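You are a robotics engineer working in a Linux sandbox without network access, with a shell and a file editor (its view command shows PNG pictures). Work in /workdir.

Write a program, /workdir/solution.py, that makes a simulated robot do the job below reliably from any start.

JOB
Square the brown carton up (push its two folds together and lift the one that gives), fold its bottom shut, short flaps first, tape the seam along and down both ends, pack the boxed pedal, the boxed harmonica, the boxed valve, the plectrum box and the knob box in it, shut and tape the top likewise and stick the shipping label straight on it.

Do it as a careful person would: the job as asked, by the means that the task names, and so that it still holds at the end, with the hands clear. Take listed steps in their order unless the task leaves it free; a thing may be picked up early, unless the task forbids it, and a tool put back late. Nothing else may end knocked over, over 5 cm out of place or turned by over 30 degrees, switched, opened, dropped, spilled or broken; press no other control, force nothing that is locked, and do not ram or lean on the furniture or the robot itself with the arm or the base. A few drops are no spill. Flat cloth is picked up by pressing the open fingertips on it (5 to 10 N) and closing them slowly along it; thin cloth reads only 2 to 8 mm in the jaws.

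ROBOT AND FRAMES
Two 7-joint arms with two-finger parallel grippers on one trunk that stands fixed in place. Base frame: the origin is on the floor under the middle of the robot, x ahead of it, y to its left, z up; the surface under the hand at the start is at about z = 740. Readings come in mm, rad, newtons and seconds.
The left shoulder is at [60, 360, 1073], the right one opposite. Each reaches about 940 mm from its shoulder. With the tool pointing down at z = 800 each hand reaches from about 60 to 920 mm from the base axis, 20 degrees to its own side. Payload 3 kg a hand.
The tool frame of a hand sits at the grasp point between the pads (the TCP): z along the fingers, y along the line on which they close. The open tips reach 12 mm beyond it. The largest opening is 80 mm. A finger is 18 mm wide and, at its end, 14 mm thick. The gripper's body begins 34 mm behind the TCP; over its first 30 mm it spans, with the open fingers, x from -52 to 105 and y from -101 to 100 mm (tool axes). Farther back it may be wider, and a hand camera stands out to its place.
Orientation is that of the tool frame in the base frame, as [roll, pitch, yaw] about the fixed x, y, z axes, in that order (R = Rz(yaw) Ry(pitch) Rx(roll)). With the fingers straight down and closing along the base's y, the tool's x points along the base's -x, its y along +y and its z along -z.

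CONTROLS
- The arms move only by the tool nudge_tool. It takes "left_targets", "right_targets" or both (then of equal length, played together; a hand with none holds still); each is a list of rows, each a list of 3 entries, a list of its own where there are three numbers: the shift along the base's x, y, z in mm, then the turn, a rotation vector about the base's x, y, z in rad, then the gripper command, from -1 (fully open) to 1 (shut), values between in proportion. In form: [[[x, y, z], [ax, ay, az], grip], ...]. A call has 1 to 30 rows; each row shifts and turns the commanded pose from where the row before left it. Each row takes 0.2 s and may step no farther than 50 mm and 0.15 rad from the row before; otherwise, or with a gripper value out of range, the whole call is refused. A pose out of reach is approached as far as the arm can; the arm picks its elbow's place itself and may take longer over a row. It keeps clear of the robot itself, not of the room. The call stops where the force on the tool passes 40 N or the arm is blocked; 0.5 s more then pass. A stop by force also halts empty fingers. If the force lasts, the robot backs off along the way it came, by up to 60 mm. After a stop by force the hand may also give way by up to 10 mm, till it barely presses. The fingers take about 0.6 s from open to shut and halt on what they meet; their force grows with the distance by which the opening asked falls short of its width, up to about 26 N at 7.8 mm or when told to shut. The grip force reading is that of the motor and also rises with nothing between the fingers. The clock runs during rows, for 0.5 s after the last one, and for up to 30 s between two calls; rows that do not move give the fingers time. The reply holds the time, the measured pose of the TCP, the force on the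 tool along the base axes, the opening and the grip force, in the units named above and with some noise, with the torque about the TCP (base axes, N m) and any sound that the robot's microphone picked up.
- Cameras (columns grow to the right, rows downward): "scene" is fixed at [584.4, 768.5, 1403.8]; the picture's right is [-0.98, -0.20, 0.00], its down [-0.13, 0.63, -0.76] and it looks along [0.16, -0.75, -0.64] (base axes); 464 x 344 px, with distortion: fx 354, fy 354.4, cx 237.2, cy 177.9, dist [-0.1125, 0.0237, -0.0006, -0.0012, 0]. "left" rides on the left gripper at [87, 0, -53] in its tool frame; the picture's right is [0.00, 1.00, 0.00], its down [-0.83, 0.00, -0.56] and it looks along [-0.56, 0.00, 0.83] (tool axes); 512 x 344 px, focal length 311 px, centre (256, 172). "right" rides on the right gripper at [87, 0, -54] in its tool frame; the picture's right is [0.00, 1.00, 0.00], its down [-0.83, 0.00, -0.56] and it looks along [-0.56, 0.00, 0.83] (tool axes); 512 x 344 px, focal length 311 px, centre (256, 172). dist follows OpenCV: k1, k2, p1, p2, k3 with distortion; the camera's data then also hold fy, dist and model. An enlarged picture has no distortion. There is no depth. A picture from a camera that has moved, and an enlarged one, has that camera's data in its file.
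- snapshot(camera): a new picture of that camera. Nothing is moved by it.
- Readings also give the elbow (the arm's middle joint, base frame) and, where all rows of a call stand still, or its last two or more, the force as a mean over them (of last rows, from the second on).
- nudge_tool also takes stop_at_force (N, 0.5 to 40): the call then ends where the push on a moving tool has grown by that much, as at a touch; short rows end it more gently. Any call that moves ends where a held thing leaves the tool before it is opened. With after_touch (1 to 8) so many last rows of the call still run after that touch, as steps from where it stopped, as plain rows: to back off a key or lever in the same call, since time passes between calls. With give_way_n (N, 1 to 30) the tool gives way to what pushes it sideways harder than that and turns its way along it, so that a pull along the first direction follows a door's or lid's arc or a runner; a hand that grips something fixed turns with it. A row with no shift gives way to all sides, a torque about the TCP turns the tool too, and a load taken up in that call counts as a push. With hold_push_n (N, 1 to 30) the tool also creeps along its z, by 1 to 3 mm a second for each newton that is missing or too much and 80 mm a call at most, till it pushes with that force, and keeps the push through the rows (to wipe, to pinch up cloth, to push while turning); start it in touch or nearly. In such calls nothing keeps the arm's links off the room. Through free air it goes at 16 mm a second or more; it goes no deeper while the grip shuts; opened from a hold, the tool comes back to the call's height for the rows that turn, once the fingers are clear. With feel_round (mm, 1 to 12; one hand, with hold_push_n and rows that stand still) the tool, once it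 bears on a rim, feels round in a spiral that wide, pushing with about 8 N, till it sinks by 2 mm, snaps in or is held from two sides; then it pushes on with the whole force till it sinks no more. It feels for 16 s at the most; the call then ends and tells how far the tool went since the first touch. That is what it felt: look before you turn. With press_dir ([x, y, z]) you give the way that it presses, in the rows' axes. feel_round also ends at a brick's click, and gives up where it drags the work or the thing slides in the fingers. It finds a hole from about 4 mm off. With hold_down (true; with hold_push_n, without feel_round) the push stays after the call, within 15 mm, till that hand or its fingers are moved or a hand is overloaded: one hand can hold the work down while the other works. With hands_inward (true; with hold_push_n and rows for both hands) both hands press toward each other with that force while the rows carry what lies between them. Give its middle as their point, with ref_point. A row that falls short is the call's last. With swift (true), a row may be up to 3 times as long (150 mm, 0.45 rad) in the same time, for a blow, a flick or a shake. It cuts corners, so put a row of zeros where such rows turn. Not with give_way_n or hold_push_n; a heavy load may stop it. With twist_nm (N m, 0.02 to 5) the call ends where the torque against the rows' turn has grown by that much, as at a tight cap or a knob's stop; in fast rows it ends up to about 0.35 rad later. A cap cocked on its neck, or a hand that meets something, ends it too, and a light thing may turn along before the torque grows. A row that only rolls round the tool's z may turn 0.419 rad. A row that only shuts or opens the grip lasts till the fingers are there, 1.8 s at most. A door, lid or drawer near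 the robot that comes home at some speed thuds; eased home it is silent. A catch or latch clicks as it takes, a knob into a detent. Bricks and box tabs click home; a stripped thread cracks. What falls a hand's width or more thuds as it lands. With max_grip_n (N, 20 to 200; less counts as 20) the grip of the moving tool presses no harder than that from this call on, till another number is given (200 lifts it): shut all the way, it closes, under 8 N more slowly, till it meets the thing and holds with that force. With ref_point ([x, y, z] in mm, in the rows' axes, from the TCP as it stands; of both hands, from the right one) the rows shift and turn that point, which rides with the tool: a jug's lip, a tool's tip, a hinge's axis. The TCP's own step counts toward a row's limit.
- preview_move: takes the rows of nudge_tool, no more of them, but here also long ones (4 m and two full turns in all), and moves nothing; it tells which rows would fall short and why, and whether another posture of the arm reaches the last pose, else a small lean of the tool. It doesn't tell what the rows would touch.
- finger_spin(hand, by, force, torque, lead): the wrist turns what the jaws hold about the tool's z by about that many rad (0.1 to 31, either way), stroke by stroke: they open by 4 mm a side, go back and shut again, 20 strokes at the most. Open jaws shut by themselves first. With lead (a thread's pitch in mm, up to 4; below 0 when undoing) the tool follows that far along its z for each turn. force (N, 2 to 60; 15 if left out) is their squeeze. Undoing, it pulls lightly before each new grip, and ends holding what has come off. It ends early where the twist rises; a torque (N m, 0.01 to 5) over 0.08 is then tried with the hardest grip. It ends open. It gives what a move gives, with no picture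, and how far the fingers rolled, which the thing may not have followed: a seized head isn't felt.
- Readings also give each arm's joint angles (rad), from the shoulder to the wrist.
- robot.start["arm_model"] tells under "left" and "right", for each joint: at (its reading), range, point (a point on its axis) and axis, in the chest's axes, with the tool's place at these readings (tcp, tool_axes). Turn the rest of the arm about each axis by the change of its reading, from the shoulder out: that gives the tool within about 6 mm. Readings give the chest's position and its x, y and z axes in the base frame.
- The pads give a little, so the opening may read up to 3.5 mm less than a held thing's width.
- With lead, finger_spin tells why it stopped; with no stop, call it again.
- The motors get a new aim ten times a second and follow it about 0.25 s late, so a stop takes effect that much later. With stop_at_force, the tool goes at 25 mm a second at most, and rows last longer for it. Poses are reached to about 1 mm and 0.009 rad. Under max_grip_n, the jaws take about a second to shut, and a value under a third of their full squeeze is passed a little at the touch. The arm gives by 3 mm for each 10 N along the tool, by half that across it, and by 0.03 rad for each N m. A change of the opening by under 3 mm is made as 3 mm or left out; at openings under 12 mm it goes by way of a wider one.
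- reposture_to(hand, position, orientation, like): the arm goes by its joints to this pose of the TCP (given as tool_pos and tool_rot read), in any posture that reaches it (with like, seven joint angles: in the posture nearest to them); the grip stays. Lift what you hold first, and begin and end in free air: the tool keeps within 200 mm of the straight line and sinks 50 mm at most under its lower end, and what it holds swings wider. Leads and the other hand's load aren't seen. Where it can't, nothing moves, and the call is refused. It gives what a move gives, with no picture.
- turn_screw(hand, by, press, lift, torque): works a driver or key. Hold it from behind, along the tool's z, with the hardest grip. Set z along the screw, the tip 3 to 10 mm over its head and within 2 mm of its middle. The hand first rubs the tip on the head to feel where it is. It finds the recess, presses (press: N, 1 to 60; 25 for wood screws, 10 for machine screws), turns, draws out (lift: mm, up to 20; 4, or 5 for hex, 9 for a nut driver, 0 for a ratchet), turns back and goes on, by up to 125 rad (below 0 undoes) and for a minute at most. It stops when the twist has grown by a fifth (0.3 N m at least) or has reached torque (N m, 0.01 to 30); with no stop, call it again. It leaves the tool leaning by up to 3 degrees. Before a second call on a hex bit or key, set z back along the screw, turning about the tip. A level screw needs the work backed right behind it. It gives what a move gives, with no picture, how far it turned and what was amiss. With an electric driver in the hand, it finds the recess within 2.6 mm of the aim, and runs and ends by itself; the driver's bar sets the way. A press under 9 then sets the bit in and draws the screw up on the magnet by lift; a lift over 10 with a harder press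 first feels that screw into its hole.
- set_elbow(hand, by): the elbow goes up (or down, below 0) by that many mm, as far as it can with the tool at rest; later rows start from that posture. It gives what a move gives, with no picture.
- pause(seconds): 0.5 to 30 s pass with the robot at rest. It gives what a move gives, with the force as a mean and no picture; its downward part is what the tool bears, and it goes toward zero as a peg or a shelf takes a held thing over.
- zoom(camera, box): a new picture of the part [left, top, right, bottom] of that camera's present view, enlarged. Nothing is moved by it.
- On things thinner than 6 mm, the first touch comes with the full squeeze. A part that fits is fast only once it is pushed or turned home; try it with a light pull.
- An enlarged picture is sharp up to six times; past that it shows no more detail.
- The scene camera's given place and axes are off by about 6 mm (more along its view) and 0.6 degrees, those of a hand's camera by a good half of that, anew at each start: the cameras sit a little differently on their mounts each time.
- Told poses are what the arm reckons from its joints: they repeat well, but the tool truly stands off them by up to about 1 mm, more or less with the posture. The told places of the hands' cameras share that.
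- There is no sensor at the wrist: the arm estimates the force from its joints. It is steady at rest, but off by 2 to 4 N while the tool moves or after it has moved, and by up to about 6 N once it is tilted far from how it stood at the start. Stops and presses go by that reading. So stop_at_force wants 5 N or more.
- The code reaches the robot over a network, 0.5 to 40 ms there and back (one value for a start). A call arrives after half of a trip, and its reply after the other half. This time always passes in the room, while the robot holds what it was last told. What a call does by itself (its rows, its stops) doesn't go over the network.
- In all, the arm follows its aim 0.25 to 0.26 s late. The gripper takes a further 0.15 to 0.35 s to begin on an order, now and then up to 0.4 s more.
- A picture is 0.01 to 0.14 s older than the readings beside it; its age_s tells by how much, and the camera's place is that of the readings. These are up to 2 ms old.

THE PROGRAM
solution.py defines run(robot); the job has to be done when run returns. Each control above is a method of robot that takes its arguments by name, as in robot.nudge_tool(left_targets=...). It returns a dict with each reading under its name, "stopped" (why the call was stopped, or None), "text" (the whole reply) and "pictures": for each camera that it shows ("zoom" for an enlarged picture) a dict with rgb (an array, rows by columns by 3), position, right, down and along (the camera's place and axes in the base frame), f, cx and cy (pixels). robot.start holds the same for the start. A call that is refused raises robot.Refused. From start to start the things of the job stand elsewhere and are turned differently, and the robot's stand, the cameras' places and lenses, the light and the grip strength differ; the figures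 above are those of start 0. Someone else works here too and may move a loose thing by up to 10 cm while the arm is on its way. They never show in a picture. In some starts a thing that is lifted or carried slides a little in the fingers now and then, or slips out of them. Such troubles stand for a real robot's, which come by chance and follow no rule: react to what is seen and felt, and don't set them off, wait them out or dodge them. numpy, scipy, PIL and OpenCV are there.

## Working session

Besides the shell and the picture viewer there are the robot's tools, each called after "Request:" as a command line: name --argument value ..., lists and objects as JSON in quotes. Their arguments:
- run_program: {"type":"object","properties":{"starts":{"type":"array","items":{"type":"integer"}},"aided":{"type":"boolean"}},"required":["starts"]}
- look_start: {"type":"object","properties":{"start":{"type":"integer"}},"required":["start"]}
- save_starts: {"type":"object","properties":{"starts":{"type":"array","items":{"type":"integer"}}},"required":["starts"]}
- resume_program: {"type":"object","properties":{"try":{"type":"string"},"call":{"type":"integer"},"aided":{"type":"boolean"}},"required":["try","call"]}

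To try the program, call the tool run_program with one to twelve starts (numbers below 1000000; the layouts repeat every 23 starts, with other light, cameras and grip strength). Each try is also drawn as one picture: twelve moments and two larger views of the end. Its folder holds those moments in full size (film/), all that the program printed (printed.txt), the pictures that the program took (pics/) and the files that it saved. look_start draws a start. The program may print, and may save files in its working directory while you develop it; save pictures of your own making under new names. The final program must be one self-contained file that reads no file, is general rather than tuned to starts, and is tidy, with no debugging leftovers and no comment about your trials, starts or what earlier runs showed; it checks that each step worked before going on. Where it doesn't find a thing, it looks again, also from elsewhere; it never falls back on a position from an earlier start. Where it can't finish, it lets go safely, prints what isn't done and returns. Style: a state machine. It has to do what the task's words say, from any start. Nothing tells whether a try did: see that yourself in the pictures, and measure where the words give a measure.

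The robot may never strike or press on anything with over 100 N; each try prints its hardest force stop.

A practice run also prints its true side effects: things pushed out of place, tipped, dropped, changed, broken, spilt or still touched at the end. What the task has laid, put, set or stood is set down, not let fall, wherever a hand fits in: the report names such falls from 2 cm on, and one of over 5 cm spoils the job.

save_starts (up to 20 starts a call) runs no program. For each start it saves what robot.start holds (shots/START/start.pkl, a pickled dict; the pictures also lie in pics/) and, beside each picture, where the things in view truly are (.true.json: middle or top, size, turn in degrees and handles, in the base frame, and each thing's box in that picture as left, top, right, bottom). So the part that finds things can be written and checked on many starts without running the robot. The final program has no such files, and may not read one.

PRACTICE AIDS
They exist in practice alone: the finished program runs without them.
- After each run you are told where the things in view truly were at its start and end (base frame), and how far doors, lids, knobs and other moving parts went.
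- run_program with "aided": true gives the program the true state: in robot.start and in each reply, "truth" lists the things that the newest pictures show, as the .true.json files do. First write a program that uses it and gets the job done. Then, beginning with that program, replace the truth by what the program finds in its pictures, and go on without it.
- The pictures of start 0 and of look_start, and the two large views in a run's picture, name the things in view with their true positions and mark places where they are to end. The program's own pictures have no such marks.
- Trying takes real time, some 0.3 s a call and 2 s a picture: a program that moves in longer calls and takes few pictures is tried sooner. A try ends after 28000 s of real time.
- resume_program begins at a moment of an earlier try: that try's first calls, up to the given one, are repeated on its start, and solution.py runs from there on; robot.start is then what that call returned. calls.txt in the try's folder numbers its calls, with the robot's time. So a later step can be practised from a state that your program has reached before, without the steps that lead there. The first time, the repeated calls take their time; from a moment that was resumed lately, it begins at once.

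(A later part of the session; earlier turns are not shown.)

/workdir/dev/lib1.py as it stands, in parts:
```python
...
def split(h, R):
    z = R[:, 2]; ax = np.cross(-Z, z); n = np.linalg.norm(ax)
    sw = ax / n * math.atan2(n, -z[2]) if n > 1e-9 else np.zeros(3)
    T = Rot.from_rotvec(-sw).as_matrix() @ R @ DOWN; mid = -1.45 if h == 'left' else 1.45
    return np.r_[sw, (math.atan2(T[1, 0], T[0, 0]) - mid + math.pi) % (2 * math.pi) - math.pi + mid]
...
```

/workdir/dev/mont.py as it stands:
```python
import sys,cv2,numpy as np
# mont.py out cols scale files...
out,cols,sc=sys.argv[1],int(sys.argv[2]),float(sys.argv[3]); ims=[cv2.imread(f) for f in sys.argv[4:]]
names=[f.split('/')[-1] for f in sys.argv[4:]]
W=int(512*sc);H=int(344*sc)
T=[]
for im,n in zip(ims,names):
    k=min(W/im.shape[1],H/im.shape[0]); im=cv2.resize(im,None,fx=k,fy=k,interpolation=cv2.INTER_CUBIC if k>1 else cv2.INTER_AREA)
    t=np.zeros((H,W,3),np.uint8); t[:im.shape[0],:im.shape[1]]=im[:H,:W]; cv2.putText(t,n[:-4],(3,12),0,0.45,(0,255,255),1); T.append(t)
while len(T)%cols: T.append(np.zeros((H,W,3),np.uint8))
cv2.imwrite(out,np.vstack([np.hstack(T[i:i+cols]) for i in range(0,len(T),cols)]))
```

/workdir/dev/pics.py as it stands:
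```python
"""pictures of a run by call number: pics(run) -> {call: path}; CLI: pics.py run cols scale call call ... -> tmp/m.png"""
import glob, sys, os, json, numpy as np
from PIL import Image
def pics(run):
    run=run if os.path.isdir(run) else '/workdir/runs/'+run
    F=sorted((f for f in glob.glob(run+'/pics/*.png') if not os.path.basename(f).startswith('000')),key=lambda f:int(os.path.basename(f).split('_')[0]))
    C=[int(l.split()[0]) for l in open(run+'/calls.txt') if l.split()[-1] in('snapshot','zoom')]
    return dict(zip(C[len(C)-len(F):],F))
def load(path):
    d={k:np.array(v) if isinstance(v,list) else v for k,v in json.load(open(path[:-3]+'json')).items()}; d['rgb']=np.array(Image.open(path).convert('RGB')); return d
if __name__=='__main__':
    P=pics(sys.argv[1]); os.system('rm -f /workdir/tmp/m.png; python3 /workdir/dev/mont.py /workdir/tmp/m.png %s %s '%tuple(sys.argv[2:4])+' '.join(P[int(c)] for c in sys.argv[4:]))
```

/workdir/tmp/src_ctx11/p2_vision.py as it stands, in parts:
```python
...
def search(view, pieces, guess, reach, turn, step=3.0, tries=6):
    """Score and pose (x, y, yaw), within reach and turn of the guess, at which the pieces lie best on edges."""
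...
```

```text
truly, at the start (base frame, mm): brown carton middle [734.0, 6.0, 742.0], turned -107.0 degrees; boxed pedal middle [681.0, 239.0, 764.0], turned 97.0 degrees; brown carton inside top [692.0, 19.0, 818.0], turned -107.0 degrees; boxed harmonica middle [760.0, 248.0, 757.0], turned 97.0 degrees; boxed valve middle [830.0, 257.0, 759.0], turned 97.0 degrees; plectrum box middle [904.0, 224.0, 756.0], turned 97.0 degrees; knob box middle [894.0, 307.0, 758.0], turned 97.0 degrees; shipping label middle [704.0, -489.0, 815.0], turned -118.0 degrees; brown carton back wall middle [691.0, -137.0, 751.0], turned to 178.0 degrees (shut 90.0, open 0.0); brown carton back bottom flap middle [606.0, -111.0, 751.0], turned to 0.0 degrees (shut 90.0, open 0.0); brown carton back top flap middle [776.0, -163.0, 751.0], turned to 0.0 degrees (shut 90.0, open 0.0); red tape gun middle [778.0, -335.0, 769.0], turned -1.0 degrees; brown carton front bottom flap middle [649.0, 32.0, 742.0], turned to 0.0 degrees (shut 90.0, open 0.0); brown carton front top flap middle [819.0, -20.0, 742.0], turned to 0.0 degrees (shut 90.0, open 0.0); label feeder middle [727.0, -501.0, 777.0], turned -118.0 degrees; brown carton left wall middle [744.0, 40.0, 748.0], turned to 2.0 degrees (shut 90.0, open 0.0)
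truly, at the end (base frame, mm): brown carton middle [656.0, -107.0, 792.0], turned 176.0 degrees; shipping label middle [671.0, 6.0, 845.0], turned -94.0 degrees; cress seedling middle [550.0, -720.0, 913.0], turned 80.0 degrees; label feeder middle [727.0, -501.0, 777.0], turned -118.0 degrees; moisture meter middle [219.0, -718.0, 873.0], turned 170.0 degrees
truly, parts that move: brown carton back wall turns from 90 (shut) to 0 (open) degrees: 178 at the start, 45 to 178 on the way, 88.8 at the end; brown carton back bottom flap turns from 90 (shut) to 0 (open) degrees: 0 at the start, -94.5 to 90.3 on the way, 90 at the end; brown carton back top flap turns from 90 (shut) to 0 (open) degrees: 0 at the start, -92.9 to 90.4 on the way, 90.3 at the end; brown carton front bottom flap turns from 90 (shut) to 0 (open) degrees: 0 at the start, -93.8 to 90.3 on the way, 90 at the end; brown carton front top flap turns from 90 (shut) to 0 (open) degrees: 0 at the start, -92.2 to 90.4 on the way, 90.3 at the end; brown carton left wall turns from 90 (shut) to 0 (open) degrees: 2 at the start, 2 to 135 on the way, 91.2 at the end; brown carton left bottom flap turns from 90 (shut) to 0 (open) degrees: 0 at the start, 0 to 149.1 on the way, 89.7 at the end; brown carton left top flap turns from 90 (shut) to 0 (open) degrees: 0 at the start, -69.5 to 141.4 on the way, 90 at the end
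tidy_gun: stopped in row 7 (right hand): the held thing left the tool; the commanded pose is now the measured one
The carton is packed, taped and labelled.

start 37: the program ran to its end; ended at 1711 s after 873 calls; force stops 0; side effects: none; picture: runs/069_start37/film.png
truly, at the start (base frame, mm): brown carton middle [700.0, 70.0, 742.0], turned -90.0 degrees; boxed pedal middle [655.0, 336.0, 764.0], turned 86.0 degrees; brown carton inside top [655.0, 70.0, 818.0], turned -90.0 degrees; boxed harmonica middle [735.0, 329.0, 757.0], turned 86.0 degrees; boxed valve middle [805.0, 324.0, 759.0], turned 86.0 degrees; plectrum box middle [871.0, 276.0, 756.0], turned 86.0 degrees; knob box middle [878.0, 360.0, 758.0], turned 86.0 degrees; shipping label middle [724.0, -450.0, 815.0], turned -90.0 degrees; brown carton back bottom flap middle [611.0, -80.0, 751.0], turned to 0.0 degrees (shut 90.0, open 0.0); brown carton back wall middle [700.0, -80.0, 751.0], turned to 178.0 degrees (shut 90.0, open 0.0); brown carton back top flap middle [789.0, -80.0, 751.0], turned to 0.0 degrees (shut 90.0, open 0.0); red tape gun middle [720.0, -290.0, 769.0], turned 0.0 degrees; brown carton front bottom flap middle [611.0, 70.0, 742.0], turned to 0.0 degrees (shut 90.0, open 0.0); brown carton left bottom flap middle [615.0, 105.0, 748.0], turned to 0.0 degrees (shut 90.0, open 0.0); brown carton left wall middle [700.0, 105.0, 748.0], turned to 2.0 degrees (shut 90.0, open 0.0); brown carton front top flap middle [789.0, 70.0, 742.0], turned to 0.0 degrees (shut 90.0, open 0.0)
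truly, at the end (base frame, mm): brown carton middle [648.0, -95.0, 792.0], turned 174.0 degrees; plectrum box middle [660.0, -28.0, 815.0], turned 174.0 degrees; shipping label middle [724.0, -450.0, 815.0], turned -90.0 degrees; cress seedling middle [500.0, -670.0, 913.0], turned 80.0 degrees; kitchen scale tare button middle [794.0, 595.0, 899.0], slid to -0.0 (shut 0.0, open 2.0); label feeder middle [750.0, -450.0, 777.0], turned -90.0 degrees; brown carton front top flap middle [651.0, -69.0, 871.0], turned to 42.7 degrees (shut 90.0, open 0.0); goods board middle [765.0, 327.0, 744.0], turned 86.0 degrees
truly, parts that move: brown carton back bottom flap turns from 90 (shut) to 0 (open) degrees: 0 at the start, -93.8 to 90.3 on the way, 90 at the end; brown carton back wall turns from 90 (shut) to 0 (open) degrees: 178 at the start, 45 to 178 on the way, 88.8 at the end; brown carton back top flap turns from 90 (shut) to 0 (open) degrees: 0 at the start, -94.1 to 84.9 on the way, 46.1 at the end; brown carton front bottom flap turns from 90 (shut) to 0 (open) degrees: 0 at the start, -93.7 to 90.3 on the way, 90.1 at the end; brown carton left bottom flap turns from 90 (shut) to 0 (open) degrees: 0 at the start, 0 to 149.9 on the way, 89.7 at the end; brown carton left wall turns from 90 (shut) to 0 (open) degrees: 2 at the start, 2 to 135 on the way, 91.2 at the end; brown carton front top flap turns from 90 (shut) to 0 (open) degrees: 0 at the start, -94.4 to 81.6 on the way, 42.7 at the end; kitchen scale tare button slides from 0 (shut) to 2 (open) mm: -0 at the start, -0 to -0 on the way, -0 at the end
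tape: stopped in row 12 (right hand): the held thing left the tool; the commanded pose is now the measured one
tape: stopped in row 5 (right hand): the held thing left the tool; the commanded pose is now the measured one
return_gun: stopped in row 9 (right hand): the held thing left the tool; the commanded pose is now the measured one
tidy_gun: the tape gun is not to be seen lying on the table
tidy_gun: the tape gun is not to be seen lying on the table
tidy_gun: the tape gun is not to be seen lying on the table
tidy_gun: the tape gun is not to be seen lying on the table
tidy_gun: the tape gun is not to be seen lying on the table
tidy_gun: the tape gun is not to be seen lying on the table
tidy_gun: the tape gun is not to be seen lying on the table
tidy_gun: the tape gun is not to be seen lying on the table
take_gun: the tape gun is not to be seen lying on the table
tidy_gun: the tape gun is not to be seen lying on the table
tidy_gun: the tape gun is not to be seen lying on the table
tidy_gun: the tape gun is not to be seen lying on the table
tidy_gun: the tape gun is not to be seen lying on the table
tidy_gun: the tape gun is not to be seen lying on the table
tidy_gun: the tape gun is not to be seen lying on the table
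tidy_gun: the tape gun is not to be seen lying on the table
tidy_gun: the tape gun is not to be seen lying on the table
Not done: tape the top, stick the label on, put the tape gun back

start 39: the program ran to its end; ended at 1499 s after 670 calls; force stops 0; side effects: none; picture: runs/069_start39/film.png
truly, at the start (base frame, mm): brown carton middle [664.0, -42.0, 742.0], turned -95.0 degrees; boxed pedal middle [866.0, 195.0, 764.0], turned -92.0 degrees; brown carton inside top [620.0, -38.0, 818.0], turned -95.0 degrees; boxed harmonica middle [786.0, 199.0, 757.0], turned -92.0 degrees; boxed valve middle [716.0, 202.0, 759.0], turned -92.0 degrees; plectrum box middle [648.0, 247.0, 756.0], turned -92.0 degrees; knob box middle [644.0, 163.0, 758.0], turned -92.0 degrees; shipping label middle [736.0, -565.0, 815.0], turned -82.0 degrees; brown carton back wall middle [651.0, -191.0, 751.0], turned to 178.0 degrees (shut 90.0, open 0.0); brown carton back bottom flap middle [563.0, -184.0, 751.0], turned to 0.0 degrees (shut 90.0, open 0.0); brown carton back top flap middle [740.0, -199.0, 751.0], turned to 0.0 degrees (shut 90.0, open 0.0); red tape gun middle [711.0, -388.0, 769.0], turned -8.0 degrees; brown carton front bottom flap middle [576.0, -34.0, 742.0], turned to 0.0 degrees (shut 90.0, open 0.0); goods board middle [756.0, 200.0, 744.0], turned -92.0 degrees; brown carton left bottom flap middle [583.0, 0.0, 748.0], turned to 0.0 degrees (shut 90.0, open 0.0); brown carton left wall middle [667.0, -7.0, 748.0], turned to 2.0 degrees (shut 90.0, open 0.0)
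truly, at the end (base frame, mm): brown carton middle [651.0, -150.0, 792.0], turned 174.0 degrees; shipping label middle [676.0, -36.0, 845.0], turned -96.0 degrees; cress seedling middle [500.0, -770.0, 913.0], turned 80.0 degrees; red tape gun middle [716.0, -389.0, 769.0], turned -8.0 degrees; brown carton front top flap middle [655.0, -112.0, 843.0], turned to 90.2 degrees (shut 90.0, open 0.0); label feeder middle [762.0, -561.0, 777.0], turned -82.0 degrees; brown carton right top flap middle [588.0, -66.0, 839.0], turned to 90.5 degrees (shut 90.0, open 0.0); kitchen scale middle [880.0, 550.0, 889.0], turned -90.0 degrees
truly, parts that move: brown carton back wall turns from 90 (shut) to 0 (open) degrees: 178 at the start, 45 to 178 on the way, 88.4 at the end; brown carton back bottom flap turns from 90 (shut) to 0 (open) degrees: 0 at the start, -94.1 to 90.3 on the way, 90 at the end; brown carton back top flap turns from 90 (shut) to 0 (open) degrees: 0 at the start, -93.2 to 90.4 on the way, 90.3 at the end; brown carton front bottom flap turns from 90 (shut) to 0 (open) degrees: 0 at the start, -94.4 to 90.3 on the way, 90 at the end; brown carton left bottom flap turns from 90 (shut) to 0 (open) degrees: 0 at the start, -0.1 to 148.5 on the way, 89.7 at the end; brown carton left wall turns from 90 (shut) to 0 (open) degrees: 2 at the start, 2 to 135 on the way, 91.6 at the end; brown carton left top flap turns from 90 (shut) to 0 (open) degrees: 0 at the start, -69.2 to 142.7 on the way, 90 at the end; brown carton front top flap turns from 90 (shut) to 0 (open) degrees: 0 at the start, -94.2 to 90.3 on the way, 90.2 at the end
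The carton is packed, taped and labelled.

start 42: the program ran to its end; ended at 1577 s after 730 calls; force stops 0; side effects: none; picture: runs/069_start42/film.png
truly, at the start (base frame, mm): brown carton middle [728.0, 106.0, 742.0], turned -93.0 degrees; boxed pedal middle [837.0, 327.0, 764.0], turned -99.0 degrees; brown carton inside top [683.0, 108.0, 818.0], turned -93.0 degrees; boxed harmonica middle [758.0, 340.0, 757.0], turned -99.0 degrees; boxed valve middle [689.0, 351.0, 759.0], turned -99.0 degrees; plectrum box middle [626.0, 404.0, 756.0], turned -99.0 degrees; knob box middle [613.0, 321.0, 758.0], turned -99.0 degrees; shipping label middle [817.0, -418.0, 815.0], turned -68.0 degrees; brown carton back bottom flap middle [630.0, -39.0, 751.0], turned to 0.0 degrees (shut 90.0, open 0.0); brown carton right bottom flap middle [632.0, -74.0, 744.0], turned to -0.0 degrees (shut 90.0, open 0.0); brown carton back wall middle [719.0, -44.0, 751.0], turned to 178.0 degrees (shut 90.0, open 0.0); brown carton front bottom flap middle [639.0, 111.0, 742.0], turned to 0.0 degrees (shut 90.0, open 0.0); brown carton left bottom flap middle [645.0, 146.0, 748.0], turned to 0.0 degrees (shut 90.0, open 0.0); brown carton left wall middle [730.0, 141.0, 748.0], turned to 2.0 degrees (shut 90.0, open 0.0); brown carton back top flap middle [807.0, -49.0, 751.0], turned to 0.0 degrees (shut 90.0, open 0.0); red tape gun middle [770.0, -240.0, 769.0], turned 0.0 degrees
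truly, at the end (base frame, mm): brown carton middle [655.0, -96.0, 792.0], turned 175.0 degrees; shipping label middle [664.0, 16.0, 845.0], turned -95.0 degrees; cress seedling middle [550.0, -621.0, 913.0], turned 80.0 degrees; moisture meter middle [219.0, -618.0, 873.0], turned 170.0 degrees; goods board middle [728.0, 345.0, 744.0], turned -99.0 degrees; heated propagator warmth selector middle [750.0, -721.0, 894.0], turned to 0.0 degrees (shut 0.0, open 150.0); kitchen scale tare button middle [844.0, 645.0, 899.0], slid to -0.0 (shut 0.0, open 2.0)
truly, parts that move: brown carton back bottom flap turns from 90 (shut) to 0 (open) degrees: 0 at the start, -94 to 90.3 on the way, 90 at the end; brown carton right bottom flap turns from 90 (shut) to 0 (open) degrees: -0 at the start, -0 to 142.1 on the way, 89.7 at the end; brown carton back wall turns from 90 (shut) to 0 (open) degrees: 178 at the start, 45 to 178 on the way, 88.4 at the end; brown carton front bottom flap turns from 90 (shut) to 0 (open) degrees: 0 at the start, -93 to 90.3 on the way, 90 at the end; brown carton left bottom flap turns from 90 (shut) to 0 (open) degrees: 0 at the start, -0.1 to 152.3 on the way, 89.7 at the end; brown carton left wall turns from 90 (shut) to 0 (open) degrees: 2 at the start, 2 to 135 on the way, 91.6 at the end; brown carton back top flap turns from 90 (shut) to 0 (open) degrees: 0 at the start, -93.3 to 90.4 on the way, 90.2 at the end; kitchen scale tare button slides from 0 (shut) to 2 (open) mm: -0 at the start, -0 to -0 on the way, -0 at the end
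stow: stopped in row 1 (left hand): the held thing left the tool; the commanded pose is now the measured one
pick: the knob box has been moved
The carton is packed, taped and labelled.

start 44: the program ran to its end; ended at 1563 s after 707 calls; force stops 0; side effects: none; picture: runs/069_start44/film.png
truly, at the start (base frame, mm): brown carton middle [691.0, -43.0, 742.0], turned -76.0 degrees; boxed pedal middle [842.0, 182.0, 764.0], turned -90.0 degrees; brown carton inside top [647.0, -54.0, 818.0], turned -76.0 degrees; boxed harmonica middle [762.0, 182.0, 757.0], turned -90.0 degrees; boxed valve middle [692.0, 183.0, 759.0], turned -90.0 degrees; plectrum box middle [622.0, 226.0, 756.0], turned -90.0 degrees; knob box middle [621.0, 142.0, 758.0], turned -90.0 degrees; shipping label middle [752.0, -567.0, 815.0], turned -77.0 degrees; goods board middle [732.0, 183.0, 744.0], turned -90.0 degrees; brown carton back bottom flap middle [640.0, -210.0, 751.0], turned to 0.0 degrees (shut 90.0, open 0.0); kitchen scale tare button middle [794.0, 495.0, 899.0], slid to -0.0 (shut 0.0, open 2.0); brown carton right bottom flap middle [653.0, -243.0, 744.0], turned to -0.0 degrees (shut 90.0, open 0.0); brown carton left wall middle [682.0, -9.0, 748.0], turned to 2.0 degrees (shut 90.0, open 0.0); brown carton left top flap middle [765.0, 12.0, 748.0], turned to 0.0 degrees (shut 90.0, open 0.0); brown carton front bottom flap middle [604.0, -64.0, 742.0], turned to 0.0 degrees (shut 90.0, open 0.0); brown carton back wall middle [727.0, -188.0, 751.0], turned to 178.0 degrees (shut 90.0, open 0.0)
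truly, at the end (base frame, mm): brown carton middle [655.0, -155.0, 792.0], turned 177.0 degrees; shipping label middle [660.0, -41.0, 845.0], turned -93.0 degrees; kitchen scale tare button middle [794.0, 495.0, 899.0], slid to -0.0 (shut 0.0, open 2.0); red tape gun middle [724.0, -391.0, 769.0], turned -7.0 degrees; brown carton front top flap middle [657.0, -117.0, 843.0], turned to 90.2 degrees (shut 90.0, open 0.0); brown carton right top flap middle [587.0, -76.0, 839.0], turned to 89.9 degrees (shut 90.0, open 0.0); label feeder middle [777.0, -561.0, 777.0], turned -77.0 degrees; kitchen scale middle [880.0, 550.0, 889.0], turned -90.0 degrees
truly, parts that move: brown carton back bottom flap turns from 90 (shut) to 0 (open) degrees: 0 at the start, -93.3 to 90.3 on the way, 90 at the end; kitchen scale tare button slides from 0 (shut) to 2 (open) mm: -0 at the start, -0 to -0 on the way, -0 at the end; brown carton right bottom flap turns from 90 (shut) to 0 (open) degrees: -0 at the start, -0 to 142.3 on the way, 89.7 at the end; brown carton left wall turns from 90 (shut) to 0 (open) degrees: 2 at the start, 2 to 135 on the way, 91.5 at the end; brown carton left top flap turns from 90 (shut) to 0 (open) degrees: 0 at the start, -70.7 to 142.6 on the way, 89.9 at the end; brown carton front bottom flap turns from 90 (shut) to 0 (open) degrees: 0 at the start, -93.8 to 90.3 on the way, 90 at the end; brown carton back wall turns from 90 (shut) to 0 (open) degrees: 178 at the start, 45 to 178 on the way, 88.5 at the end; brown carton left bottom flap turns from 90 (shut) to 0 (open) degrees: 0 at the start, -0.3 to 150.5 on the way, 89.7 at the end
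The carton is packed, taped and labelled.
```

```bash
cd /workdir; grep -v "see carton\|see goods" runs/069_start27/log.txt | cut -c1-170 | tr '\n' ';' | sed 's/;     see/ see/g' | tr ';' '\n' | awk 'NR>4' | grep -v "spread\|pick$\|stow$"; echo; grep -B3 -A1 "passed its limit\|left the tool" runs/069_start27/trace.txt | cut -c1-200
```

```text
[54] 122s overbend
[78] 194s overbend
[85] 206s tidy_gun see gun  753,-178,-5.4  #90 x1
SETBACK [96] tidy_gun: stopped in row 4 (right hand): the held thing left the tool
 the commanded pose is now the measured one
[98] 234s tidy_gun see gun  752,-176,-4.1  #101 x1
[114] 262s tidy_gun see gun  765,-164,-6.2  #117 x1
[130] 289s tidy_gun see gun  754,-156,-5.6 err 2.5,-1.2,0.4  #133 x1
[133] 294s stand
[149] 334s turn
[163] 368s turn
[191] 429s fold_short
[210] 494s fold_long
[224] 537s take_gun see gun  755,-156,-5.7 err 2.7,-1.3,0.3  #234 x1
[242] 572s tape
SETBACK [246] tape: stopped in row 12 (left hand): the force on the tool passed its limit at 40 N (the readings are from after the stop)
 the commanded pose is now the me
[250] 591s return_gun
[256] 604s check_tape
[262] 612s tidy_gun see gun  754,-156,-5.1 err 2.5,-0.0,0.9  #266 x1
[266] 622s take_gun see gun  755,-156,-5.0 err 2.7,-0.2,1.0  #277 x1
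[285] 660s tape
SETBACK [315] tape: the right hand did not get to its aim
[319] 732s return_gun
[328] 754s check_tape
[334] 762s tidy_gun see gun  752,-157,-4.6  #338 x1
[338] 771s take_gun see gun  752,-157,-4.7  #349 x1
[357] 808s tape
SETBACK [361] tape: stopped in row 12 (left hand): the force on the tool passed its limit at 40 N (the readings are from after the stop)
 the commanded pose is now the me
[365] 827s return_gun
[371] 840s check_tape
[377] 849s tidy_gun see gun  751,-158,-4.4  #381 x1
[381] 859s take_gun see gun  752,-158,-4.5  #392 x1
[400] 896s tape
[455] 1005s return_gun
[463] 1025s check_tape see tape_cover  1.0,1.0,1.0  #472 x2
[475] 1044s tidy_gun see gun  753,-157,-4.0  #479 x1
[479] 1053s turn_upright
[501] 1114s turn
SETBACK [602] stow: stopped in row 1 (left hand): the held thing left the tool
 the commanded pose is now the measured one
[750] 1558s fold_short
[768] 1622s fold_long
[782] 1666s take_gun see gun  753,-157,-4.0  #792 x1
[800] 1703s tape
SETBACK [833] tape: the right hand did not get to its aim
[838] 1780s return_gun
[847] 1801s check_tape see tape_cover  0.8,0.0,1.0  #856 x2
[859] 1822s tidy_gun see gun  754,-157,-4.1  #863 x1
[863] 1831s take_gun see gun  754,-157,-4.0  #875 x1
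[883] 1869s tape
[941] 1984s return_gun
[949] 2004s check_tape see tape_cover  1.0,1.0,1.0  #958 x2
[961] 2025s tidy_gun see gun  756,-157,-4.1 err 2.6,-1.4,-0.1  #965 x1
[965] 2034s take_label see label  669,-343,-11  #977 x1
[983] 2072s stick_label
[992] 2095s press_label see stuck_label  662,77,-6.2  #995 x1
SETBACK [1000] press_label: stopped in row 12 (left hand): the force on the tool passed its limit at 40 N (the readings are from after the stop)
 the commanded pose is no

92 223s grasp_gun:495 nud r[ 657 -181  825] F[ 0 -1 -1] o80.0 g0 q[ 0.27  0.56  0.05  2.   -0.82  0.56  1.06] 
94 225s grasp_gun:499 nud r[ 659 -184  816] F[ 0 -2 -1] o50.0 g0 q[ 0.28  0.58  0.04  1.98 -0.83  0.54  1.07] 
95 227s grasp_gun:500 nud r[ 674 -198  770] F[-1  0  2] o50.0 g0 q[ 0.27  0.7   0.01  1.91 -0.86  0.49  1.08] 
96 229s grasp_gun:501 nud r[ 674 -196  773] F[-2 -1 -1] o28.3 g1 q[ 0.27  0.7   0.01  1.91 -0.86  0.48  1.09] stopped in row 4 (right hand): the held thing left the tool; the commanded pose is now the
97 231s back_off:133 nud r[ 670 -192  847] F[ 0  0 -1] o27.8 g0 q[ 0.25  0.53  0.06  1.98 -0.77  0.57  0.99] 
--
243 575s tape:571 nud l[602  38 989] F[ 2  0 -2] o59.8 g0 q[ 0.18  0.27  0.38  2.01 -0.29  0.71  0.64] 
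244 579s tape:573 nud l[602  38 933] F[ 0 -1 10] o58.7 g0 q[ 0.18  0.36  0.38  2.04 -0.38  0.6   0.71] 
245 581s tape:574 nud l[602  36 932] F[-6  2 22] o58.7 g0 q[ 0.18  0.37  0.37  2.04 -0.39  0.6   0.71] 
246 584s tape:578 nud r[ 705 -112  939] F[ 0 -1 -4] o21.8 g31 q[-0.39  0.67  0.76  1.78  0.22  0.71  0.8 ] stopped in row 12 (left hand): the force on the tool passed its limit at 40 N (the readings a
247 586s back_off:133 nud l[ 601   39 1007] F[ 1  0 -1] o59.8 g0 q[ 0.14  0.24  0.42  2.01 -0.26  0.72  0.61] 
--
358 812s tape:571 nud l[605  42 990] F[ 1 -1  0] o60.0 g0 q[ 0.19  0.27  0.37  2.01 -0.28  0.71  0.63] 
359 815s tape:573 nud l[605  41 933] F[0 0 9] o58.9 g0 q[ 0.19  0.36  0.36  2.04 -0.38  0.6   0.71] 
360 817s tape:574 nud l[605  39 932] F[-7  2 22] o58.9 g0 q[ 0.19  0.37  0.36  2.03 -0.38  0.6   0.71] 
361 820s tape:578 nud r[ 705 -113  936] F[-1 -2 -5] o21.8 g31 q[-0.27  0.62  0.63  1.77  0.34  0.73  0.71] stopped in row 12 (left hand): the force on the tool passed its limit at 40 N (the readings a
362 822s back_off:133 nud l[ 605   42 1007] F[ 2  0 -2] o60.0 g0 q[ 0.15  0.24  0.41  2.01 -0.26  0.73  0.62] 
--
599 1319s pick:657 nud l[727 392 765] F[ 0 -2  1] o43.8 g0 q[ 0.05  0.83 -0.06  1.66 -0.42  0.71 -1.18] 
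600 1321s pick:658 nud l[727 392 765] F[ 0 -2  1] o29.6 g31 q[ 0.05  0.83 -0.06  1.67 -0.42  0.71 -1.18] 
601 1322s stow:710 nud l[727 393 795] F[ 0 -2  0] o22.0 g0 q[ 0.05  0.76 -0.05  1.69 -0.42  0.75 -1.2 ] 
602 1323s stow:711 nud l[727 393 798] F[ 0 -2  1] o15.7 g0 q[ 0.05  0.76 -0.05  1.69 -0.42  0.75 -1.2 ] stopped in row 1 (left hand): the held thing left the tool; the commanded pose is now the measur
603 1324s back_off:133 nud l[727 388 872] F[-1  0  0] o0.0 g24 q[ 0.05  0.62 -0.03  1.72 -0.39  0.86 -1.24] 
--
997 2108s press_label:783 nud l[704  52 864] F[ 1 -1 -2] o0.0 g24 q[ 0.11  0.77  0.38  1.55 -0.18  0.83 -1.18] 
998 2114s press_label:783 nud l[662  75 869] F[ 1 -2 -1] o0.0 g24 q[ 0.05  0.63  0.41  1.79 -0.16  0.73 -1.19] 
999 2120s press_label:783 nud l[620 101 868] F[ 2  0 -2] o0.0 g25 q[-0.02  0.51  0.44  2.   -0.13  0.64 -1.22] 
1000 2123s press_label:783 nud l[616  61 859] F[2 0 0] o10.0 g0 q[ 0.06  0.56  0.43  1.94 -0.16  0.64 -1.14] stopped in row 12 (left hand): the force on the tool passed its limit at 40 N (the readings
1001 2125s back_off:133 nud l[617  63 933] F[ 2 -2 -1] o0.0 g0 q[ 0.02  0.43  0.48  1.93 -0.09  0.78 -1.17] 
```

```bash
cd /workdir; sed -n '/take_gun/,$p' runs/069_start30/log.txt | head -40 | cut -c1-150; awk '$1>=205 && $1<=262' runs/069_start30/trace.txt | cut -c1-150 | grep -v settle | head -70
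```

```text
[202] 499s take_gun
     see carton  659,-14,-3.7,85,88,46,35,-1.4 err -2.7,-1.0,0.3,-6.9,0.9,-1.9,0.3,-0.0 BAD #205 x2
     see gun  723,-320,7.4  #212 x2
[223] 539s tape
SETBACK [281] tape: the roller does not meet the carton
[285] 651s return_gun
[293] 672s check_tape
     see carton  674,-49,-4.1,77,90,51,52,0.6 err 0.9,-1.6,-0.1,-14,1.7,-0.3,0.1,2.0 BAD #296 x4
[305] 690s tidy_gun
     see gun  727,-320,6.7  #309 x2
[312] 709s take_gun
     see carton  674,-49,-3.8,82,89,51,52,1.0 err 0.9,-1.1,0.2,-9.8,0.8,-0.9,0.2,0.4 BAD #316 x2
     see gun  726,-320,6.7  #323 x1
[331] 750s tape
SETBACK [335] tape: stopped in row 20 (right hand): the held thing left the tool; the commanded pose is now the measured one
[340] 774s check_tape
     see carton  673,-47,-3.5,82,88,51,53,1.4 err 2.1,-1.1,-0.5,-9.3,-0.0,-1.0,0.4,0.4 BAD #343 x2
[346] 782s tidy_gun
     see gun  FAIL true 708,-238,33 BAD #350 x4
SETBACK [359] tidy_gun: the tape gun is not to be seen lying on the table
[360] 805s tidy_gun
     see gun  FAIL true 708,-238,33 BAD #363 x4
SETBACK [372] tidy_gun: the tape gun is not to be seen lying on the table
[373] 821s tidy_gun
     see gun  FAIL true 708,-238,33 BAD #376 x4
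SETBACK [385] tidy_gun: the tape gun is not to be seen lying on the table
[386] 838s tidy_gun
     see gun  FAIL true 708,-238,33 BAD #389 x4
SETBACK [398] tidy_gun: the tape gun is not to be seen lying on the table
[399] 856s tidy_gun
     see gun  FAIL true 708,-238,33 BAD #402 x4
SETBACK [411] tidy_gun: the tape gun is not to be seen lying on the table
[412] 873s tidy_gun
     see gun  FAIL true 708,-238,33 BAD #415 x4
SETBACK [424] tidy_gun: the tape gun is not to be seen lying on the table
[425] 889s tidy_gun
     see gun  FAIL true 708,-238,33 BAD #428 x4
SETBACK [437] tidy_gun: the tape gun is not to be seen lying on the table
206 508s see_carton:163 nud l[ 527   97 1129] F[ 1 -2 -1] o80.1 g0 q[ 0.22 -0.18  0.27  2.17  0.11  0.96 -0.26] 
207 509s see_carton:163 nud l[ 526   97 1129] F[ 0 -2  0] o80.1 g0 q[ 0.22 -0.18  0.27  2.17  0.1   0.97 -0.26] 
209 515s take_gun:547 nud l[ 500  420 1080] F[1 1 0] o80.1 g0 q[-0.11 -0.32 -0.02  2.39 -0.    1.07 -0.13] 
210 518s take_gun:548 nud r[ 632 -278 1012] F[0 0 2] o79.4 g0 q[-0.    0.19  0.32  2.04 -0.8   1.1  -0.74] 
211 519s take_gun:548 nud r[ 632 -279 1012] F[1 0 1] o79.4 g0 q[-0.    0.19  0.32  2.04 -0.8   1.1  -0.75] 
213 522s take_gun:548 nud r[ 603 -279 1158] F[0 0 0] o79.4 g0 q[ 0.   -0.04  0.34  1.96 -0.64  1.31 -0.97] 
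214 523s take_gun:548 nud r[ 604 -279 1158] F[-1  0  0] o79.4 g0 q[ 0.   -0.04  0.34  1.96 -0.64  1.31 -0.97] 
216 527s grasp_gun:494 nud r[ 633 -359  827] F[ 0 -1  0] o79.4 g0 q[-0.18  0.44  0.16  2.33 -0.14  0.08 -0.05] 
217 528s grasp_gun:495 nud r[ 633 -359  827] F[ 1 -2  0] o79.4 g0 q[-0.18  0.44  0.16  2.33 -0.14  0.08 -0.05] 
219 530s grasp_gun:499 nud r[ 635 -358  818] F[ 0 -1  0] o49.3 g0 q[-0.17  0.47  0.14  2.31 -0.14  0.06 -0.04] 
220 533s grasp_gun:500 nud r[ 649 -356  771] F[ 0  0 -1] o49.3 g0 q[-0.12  0.62  0.1   2.22 -0.15  0.   -0.03] 
221 535s grasp_gun:501 nud r[ 650 -356  771] F[1 0 0] o27.6 g0 q[-0.12  0.62  0.09  2.22 -0.15  0.   -0.02] 
222 537s grasp_gun:502 nud r[ 662 -355  771] F[-1 -2  0] o27.3 g0 q[-0.11  0.64  0.09  2.17 -0.15  0.03 -0.02] 
223 539s grasp_gun:503 nud r[ 662 -355  771] F[0 0 1] o22.0 g34 q[-0.11  0.64  0.09  2.17 -0.15  0.03 -0.02] 
224 542s tape:571 nud l[599 -11 990] F[0 2 2] o59.8 g0 q[ 0.29  0.34  0.36  1.9  -0.33  0.78  0.77] 
225 546s tape:573 nud l[600 -13 934] F[ 0  1 14] o59.1 g0 q[ 0.29  0.43  0.35  1.92 -0.42  0.67  0.84] 
226 547s tape:574 nud l[600 -14 932] F[-6  2 24] o59.1 g0 q[ 0.29  0.44  0.35  1.92 -0.42  0.66  0.84] 
227 554s tape:578 nud r[ 803  -68 1025] F[ 2  1 -4] o22.0 g35 q[-0.22  0.86  0.62  1.35  1.03  0.92  1.02] 
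228 555s tape:578 nud r[ 805  -24 1025] F[ 5  1 -5] o22.0 g33 q[-0.14  0.9   0.61  1.28  1.02  0.87  1.05] 
229 556s feel:559 nud r[ 795  -23 1025] F[ 4  1 -2] o22.0 g34 q[-0.16  0.87  0.63  1.34  1.04  0.86  1.02] 
230 557s feel:560 nud r[ 795  -23 1025] F[ 4  1 -2] o22.0 g34 q[-0.16  0.87  0.63  1.34  1.04  0.86  1.02] 
231 558s feel:563 nud r[ 787  -23 1025] F[ 6  2 -3] o22.0 g34 q[-0.18  0.84  0.64  1.39  1.06  0.84  0.99] 
232 560s feel:563 nud r[ 785  -23 1025] F[ 8  2 -4] o22.0 g34 q[-0.18  0.84  0.65  1.4   1.07  0.83  0.97] 
233 561s feel:563 nud r[ 784  -23 1025] F[ 8  1 -3] o22.0 g34 q[-0.18  0.83  0.65  1.41  1.07  0.83  0.96] 
234 562s feel:563 nud r[ 782  -23 1026] F[ 9  3 -3] o22.0 g33 q[-0.18  0.83  0.65  1.42  1.08  0.83  0.96] 
235 563s feel:563 nud r[ 781  -23 1025] F[10  2 -2] o22.0 g34 q[-0.19  0.82  0.66  1.43  1.08  0.82  0.95] 
236 564s feel:563 nud r[ 778  -23 1026] F[10  2 -3] o22.4 g34 q[-0.2   0.82  0.66  1.44  1.09  0.82  0.94] 
237 567s tape:580 nud r[ 772  -23 1097] F[8 2 0] o22.8 g34 q[-0.2   0.7   0.66  1.44  1.08  0.86  1.06] 
238 571s tape:581 nud r[ 795  -24 1121] F[ 5  2 -3] o22.0 g34 q[-0.14  0.78  0.6   1.25  0.99  0.99  1.37] 
239 572s feel:559 nud r[ 795  -24 1117] F[ 5  2 -2] o22.0 g34 q[-0.14  0.78  0.6   1.25  0.99  0.99  1.36] 
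240 573s feel:560 nud r[ 794  -24 1117] F[ 4  1 -2] o22.0 g34 q[-0.14  0.78  0.6   1.25  0.99  0.99  1.36] 
241 574s feel:563 nud r[ 795  -24 1114] F[ 4  3 -3] o22.0 g34 q[-0.14  0.78  0.6   1.25  0.99  0.99  1.36] 
242 576s feel:563 nud r[ 795  -24 1113] F[ 3  2 -2] o22.0 g34 q[-0.14  0.78  0.6   1.25  0.99  0.99  1.36] 
243 577s feel:563 nud r[ 795  -24 1111] F[ 4  1 -3] o22.0 g34 q[-0.14  0.78  0.6   1.25  0.99  0.98  1.35] 
244 578s feel:563 nud r[ 794  -24 1110] F[ 3  1 -3] o22.0 g34 q[-0.14  0.78  0.6   1.26  0.99  0.98  1.35] 
245 579s feel:563 nud r[ 795  -23 1108] F[ 5  1 -3] o22.0 g34 q[-0.14  0.79  0.6   1.25  0.99  0.98  1.35] 
246 580s feel:563 nud r[ 795  -24 1106] F[ 5  1 -2] o22.0 g34 q[-0.14  0.79  0.6   1.26  0.99  0.98  1.35] 
247 581s feel:563 nud r[ 795  -24 1105] F[ 4  2 -2] o22.0 g34 q[-0.14  0.79  0.6   1.25  0.99  0.98  1.34] 
248 582s feel:563 nud r[ 795  -24 1104] F[ 4  2 -2] o22.0 g34 q[-0.14  0.79  0.6   1.26  0.99  0.98  1.34] 
249 584s feel:563 nud r[ 795  -24 1104] F[4 2 2] o22.0 g34 q[-0.14  0.79  0.6   1.26  0.99  0.98  1.34] 
250 585s feel:563 nud r[ 795  -24 1103] F[5 2 4] o22.0 g34 q[-0.14  0.79  0.6   1.26  0.99  0.98  1.34] 
251 586s feel:563 nud r[ 795  -24 1103] F[5 2 7] o22.0 g34 q[-0.14  0.8   0.6   1.26  1.    0.98  1.34] 
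252 589s tape:584 nud r[ 726  -20 1106] F[ 4  1 10] o22.0 g34 q[-0.29  0.58  0.74  1.63  1.15  0.86  1.1 ] 
253 591s tape:586 nud l[600 -11 964] F[ 1  0 -1] o60.2 g0 q[ 0.28  0.38  0.37  1.92 -0.38  0.72  0.8 ] 
254 592s tape:586 pau l[600 -11 964] F[ 1  0 -1] o59.8 g0 q[ 0.28  0.38  0.37  1.92 -0.38  0.72  0.8 ] r[ 726  -19 1105] F[ 3  1 13] o22.0 g34 q[-0.29
255 598s tape:587 nud l[683  46 935] F[ 0  0 -2] o0.0 g26 q[-0.28  0.7   0.76  1.77  0.3   0.67 -1.56] 
256 599s tape:589 nud l[683  46 926] F[-6  4 21] o0.0 g27 q[-0.29  0.71  0.76  1.78  0.3   0.64 -1.58] 
257 606s tape:590 nud r[ 553   -8 1085] F[3 1 4] o22.4 g34 q[-0.48  0.02  0.94  2.29  1.88  0.87  0.14] 
258 612s tape:590 nud r[ 412    0 1027] F[3 2 4] o22.4 g34 q[-0.37 -0.34  1.02  2.73  2.45  1.14 -0.56] 
259 618s tape:592 nud r[366   4 983] F[ 4  1 -1] o22.0 g34 q[-0.38 -0.26  1.13  2.84  2.64  1.24 -0.95] 
260 618s feel:559 nud r[369   3 982] F[ 3  1 -2] o22.0 g34 q[-0.39 -0.24  1.13  2.84  2.63  1.25 -0.96] 
261 620s feel:560 nud r[369   3 983] F[ 4  1 -2] o22.0 g34 q[-0.39 -0.25  1.13  2.84  2.63  1.25 -0.96] 
262 621s feel:563 nud r[372   3 983] F[ 4  0 -2] o22.0 g34 q[-0.42 -0.25  1.15  2.83  2.63  1.25 -0.96] 
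```

```bash
cd /workdir; awk '$1>=263 && $1<=292' runs/069_start30/trace.txt | cut -c1-130 | awk 'NR%2==1'; sed -n '/fold_short/,/take_gun/p' runs/069_start30/log.txt | head -12 | cut -c1-150; python3 dev/pics.py 069_start30 3 1 205 208 296 299 350 353
```

```text
263 622s feel:563 nud r[373   2 983] F[ 4  0 -2] o22.0 g34 q[-0.42 -0.24  1.15  2.83  2.62  1.25 -0.96] 
265 624s feel:563 nud r[374   2 983] F[ 4  1 -1] o22.0 g34 q[-0.42 -0.24  1.15  2.82  2.62  1.25 -0.96] 
267 626s feel:563 nud r[377   2 983] F[ 4  2 -1] o22.0 g34 q[-0.43 -0.23  1.15  2.82  2.61  1.24 -0.96] 
269 629s feel:563 nud r[379   1 983] F[ 4  1 -2] o22.0 g34 q[-0.44 -0.22  1.15  2.82  2.6   1.24 -0.97] 
271 631s feel:563 nud r[381   2 983] F[ 4  2 -2] o22.0 g34 q[-0.45 -0.21  1.15  2.81  2.6   1.24 -0.97] 
273 633s feel:563 nud r[383   1 982] F[ 2  0 -1] o22.0 g34 q[-0.46 -0.2   1.15  2.8   2.59  1.24 -0.98] 
275 636s feel:563 nud r[384   2 983] F[3 2 0] o22.0 g34 q[-0.46 -0.19  1.15  2.8   2.58  1.23 -0.98] 
277 638s feel:563 nud r[386   1 982] F[ 5  1 -1] o22.0 g34 q[-0.47 -0.18  1.16  2.79  2.57  1.23 -0.99] 
279 640s feel:563 nud r[389   1 983] F[ 5  2 -1] o22.0 g34 q[-0.47 -0.18  1.15  2.79  2.57  1.23 -0.99] 
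281 642s feel:563 nud r[391   1 982] F[ 4  2 -2] o22.0 g33 q[-0.48 -0.16  1.15  2.78  2.56  1.22 -1.  ] 
283 646s back_off:133 nud r[ 386  -14 1044] F[ 4  2 -2] o22.0 g34 q[-0.28 -0.52  0.98  2.85  2.56  1.23 -0.66] 
285 651s recover:139 rep l[ 500  420 1080] F[ 0  0 -3] o79.8 g0 q[-0.05 -0.32 -0.08  2.39 -0.03  1.07 -0.11] r[ 386  -13 1044] F[ 
287 660s return_gun:618 nud r[ 663 -354  830] F[ 2  0 -5] o22.0 g34 q[-0.13  0.49  0.12  2.22 -0.11  0.13 -0.05] 
289 662s release_gun:510 nud r[ 663 -355  796] F[ 1  0 -4] o22.0 g34 q[-0.11  0.57  0.1   2.2  -0.12  0.07 -0.05] 
291 667s release_gun:512 nud r[ 663 -355  771] F[ 0 -2  0] o50.0 g0 q[-0.1   0.64  0.09  2.17 -0.12  0.02 -0.05] 
[170] 395s fold_short
     see carton  661,-31,-10,92,87,-56,-53,-0.6  #184 x2
[187] 454s fold_long
     see carton  659,-14,-3.8,92,88,48,35,-1.4 err -2.8,-0.9,0.2,0.0,0.6,-0.3,0.2,-0.8  #199 x2
[202] 499s take_gun
```

View /workdir/tmp/m.png

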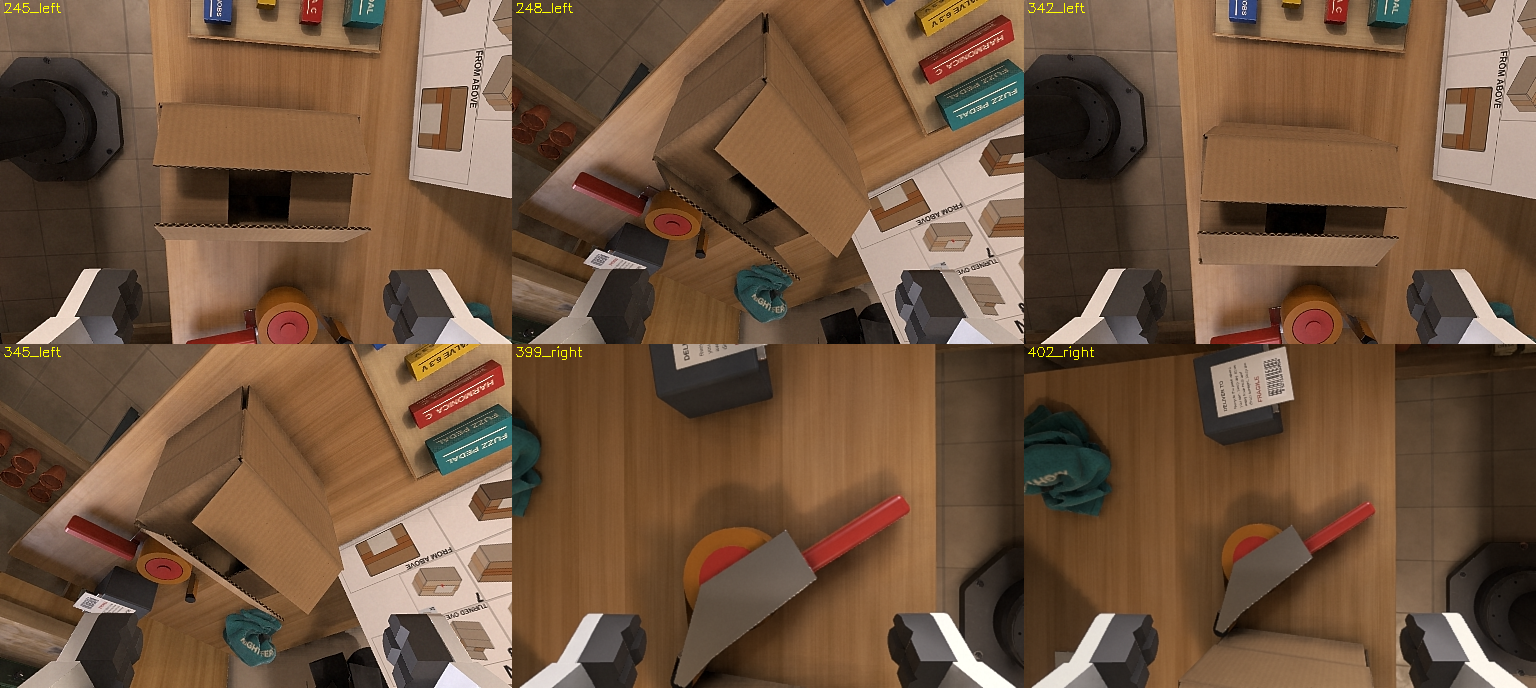

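```bash
cd /workdir; ls runs/069_start30/film; for r in runs/069_start* runs/068_start*; do python3 - $r <<'E'
import sys,re
r=sys.argv[1]; L=open(r+'/trace.txt').read().split('\n'); out=[]; 
log=open(r+'/log.txt').read()
fl=re.findall(r'take_gun\n     see carton  (\S+)',log)
i=0; seq=[]
for l in L:
    m=re.match(r'(\d+) \S+ (\w+):(\d+)',l)
    if m: seq.append((m[2],int(m[3]),l))
runs=[];cur=None
for k,(f,n,l) in enumerate(seq):
    if f=='feel':
        if cur is None: cur=[l]
        else: cur.append(l)
    elif cur: runs.append(cur); cur=None
def F(l): return [int(x) for x in re.search(r'F\[(.*?)\]',l)[1].split()]
print(r[5:],' '.join(','.join(f.split(',')[3:7]) for f in fl),'|',' '.join('%d'%(len(c)-2) for c in runs))
E
done
```

```text
00_0s.png
01_38s.png
02_67s.png
03_106s.png
04_142s.png
05_214s.png
06_273s.png
07_387s.png
08_489s.png
09_672s.png
10_788s.png
11_906s.png
069_start23 92,88,45,43 91,87,46,46 | 8 10 8 6 12 7
069_start24 90,91,47,43 91,88,48,43 | 7 10 9 7 12 6
069_start27 89,90,45,46 89,90,50,51 90,89,52,53 90,89,52,53 89,92,46,43 90,90,90,90 | 5 7 4 8 15 6 9 6 10 13
069_start29 92,89,46,44 90,87,46,43 | 8 10 8 7 10 8
069_start30 85,88,46,35 82,89,51,52 | 6 11 20
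069_start33 90,91,45,46 90,89,43,45 | 6 9 11 6 10 11
069_start35 89,90,47,45 82,90,45,48 | 6 11 8 6 10 12
069_start36 91,89,46,45 90,89,48,45 | 10 11 6 5 11 7
069_start37 89,89,48,42 90,91,52,51 80,90,52,52 91,89,47,43 | 8 11 8
069_start39 89,90,42,44 82,87,45,45 | 7 10 7 7 11 7
069_start42 91,89,44,47 83,88,45,46 | 7 10 9 8 11 7
069_start44 90,91,45,47 90,90,46,44 | 6 11 7 6 10 9
068_start11 93,90,46,45 89,95,48,45 | 7 9 11 7 10 11
068_start15 86,90,45,43 91,88,43,43 79,88,30,58 80,82,30,59  | 7 11 9 6 12 5 6 11 9 7 11 12
068_start16 7.9,88,48,46 90,90,90,90 90,90,90,90 90,90,90,90 | 7 10 10 6 11 9 5 10 9 6 11 9
068_start17 91,90,38,45 82,89,44,45 | 8 9 9 7 10 8
068_start18 91,89,44,42 82,87,45,42    | 6 11 8 6 11 9
068_start2 90,88,47,42 81,89,47,46 | 8 9 7 8 11 9
068_start20 91,88,46,43 92,87,47,43 | 5 9 10 6 11 6
068_start22 91,90,45,46 82,89,46,45 | 7 10 10 7 11 6
068_start3 8.9,88,49,42 91,90,46,43 | 8 11 7 7 11 9
068_start5 89,90,46,44 83,90,47,46 | 9 11 7 7 11 7
068_start8 92,88,49,44 88,87,48,42 | 8 10 6 7 11 9
068_start9 92,89,44,43 | 
```

```bash
cd /workdir; awk '$1>=188 && $1<=198' runs/069_start30/trace.txt | cut -c1-250 | sed 's/q\[[^]]*\]//g'; echo; grep "fold_long:4[67]" runs/069_start29/trace.txt | head -8| cut -c1-250 | sed 's/q\[[^]]*\]//g'; python3 dev/pics.py 069_start30 3 1 184 187 302 305 356 346; cp tmp/m.png tmp/m1.png;  python3 dev/mont.py tmp/m2.png 3 1 runs/069_start30/film/08* runs/069_start30/film/09* runs/069_start30/film/10*
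```

```text
188 460s fold_long:463 nud l[ 499  420 1080] F[2 2 0] o79.4 g0  
189 463s fold_long:464 nud l[ 692  130 1030] F[1 1 0] o0.0 g27  r[ 632 -194 1032] F[ 1 -1  1] o0.0 g27  
190 465s fold_long:465 nud l[691 130 941] F[0 2 0] o0.0 g27  r[ 632 -194  942] F[1 0 1] o0.0 g26  
191 470s fold_long:467 nud l[660  31 972] F[0 6 0] o0.0 g26  r[664 -94 972] F[ 2 -2  1] o0.0 g26  
192 474s fold_long:467 nud l[646   5 937] F[2 4 3] o0.0 g26  r[678 -70 939] F[ 0 -5  8] o0.0 g27  
193 487s fold_long:471 pau l[646   5 937] F[2 4 2] o0.0 g26  r[678 -70 939] F[ 1 -4  7] o0.0 g26  
194 489s fold_long:472 nud l[ 650   29 1035] F[ 0  0 -1] o0.0 g27  r[ 674  -93 1036] F[2 0 0] o0.0 g27  
195 492s see_carton:162 nud r[ 500 -422 1081] F[0 0 1] o79.4 g0  
196 493s see_carton:162 nud r[ 501 -422 1081] F[0 0 1] o79.4 g0  
197 494s see_carton:163 nud l[ 624    0 1183] F[ 0  3 -1] o80.1 g0  
198 496s see_carton:163 nud l[ 624    0 1183] F[1 1 0] o80.1 g0  

152 377s fold_long:463 nud l[ 500  421 1080] F[ 0 -1  0] o79.5 g0  
153 379s fold_long:463 rep l[ 500  420 1080] F[ 0 -1 -1] o79.5 g0  r[ 502 -419 1080] F[ 1  2 -1] o79.6 g0  
154 382s fold_long:464 nud l[ 690  131 1031] F[ 0  0 -1] o0.0 g26  r[ 636 -192 1031] F[ 1  3 -1] o0.0 g25  
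155 385s fold_long:465 nud l[690 130 941] F[ 1  0 -1] o0.0 g26  r[ 636 -192  941] F[-1  1 -1] o0.0 g26  
156 390s fold_long:467 nud l[660  30 971] F[1 0 1] o0.0 g26  r[666 -92 971] F[ 0 -1  2] o0.0 g26  
157 394s fold_long:467 nud l[648   6 938] F[2 5 6] o0.0 g25  r[680 -67 938] F[-1 -4  5] o0.0 g25  
158 406s fold_long:471 pau l[648   6 937] F[2 4 5] o0.0 g26  r[680 -67 938] F[ 0 -4  5] o0.0 g26  
159 408s fold_long:472 nud l[ 651   29 1035] F[ 0  0 -2] o0.0 g26  r[ 675  -90 1035] F[ 1  3 -1] o0.0 g25  
```

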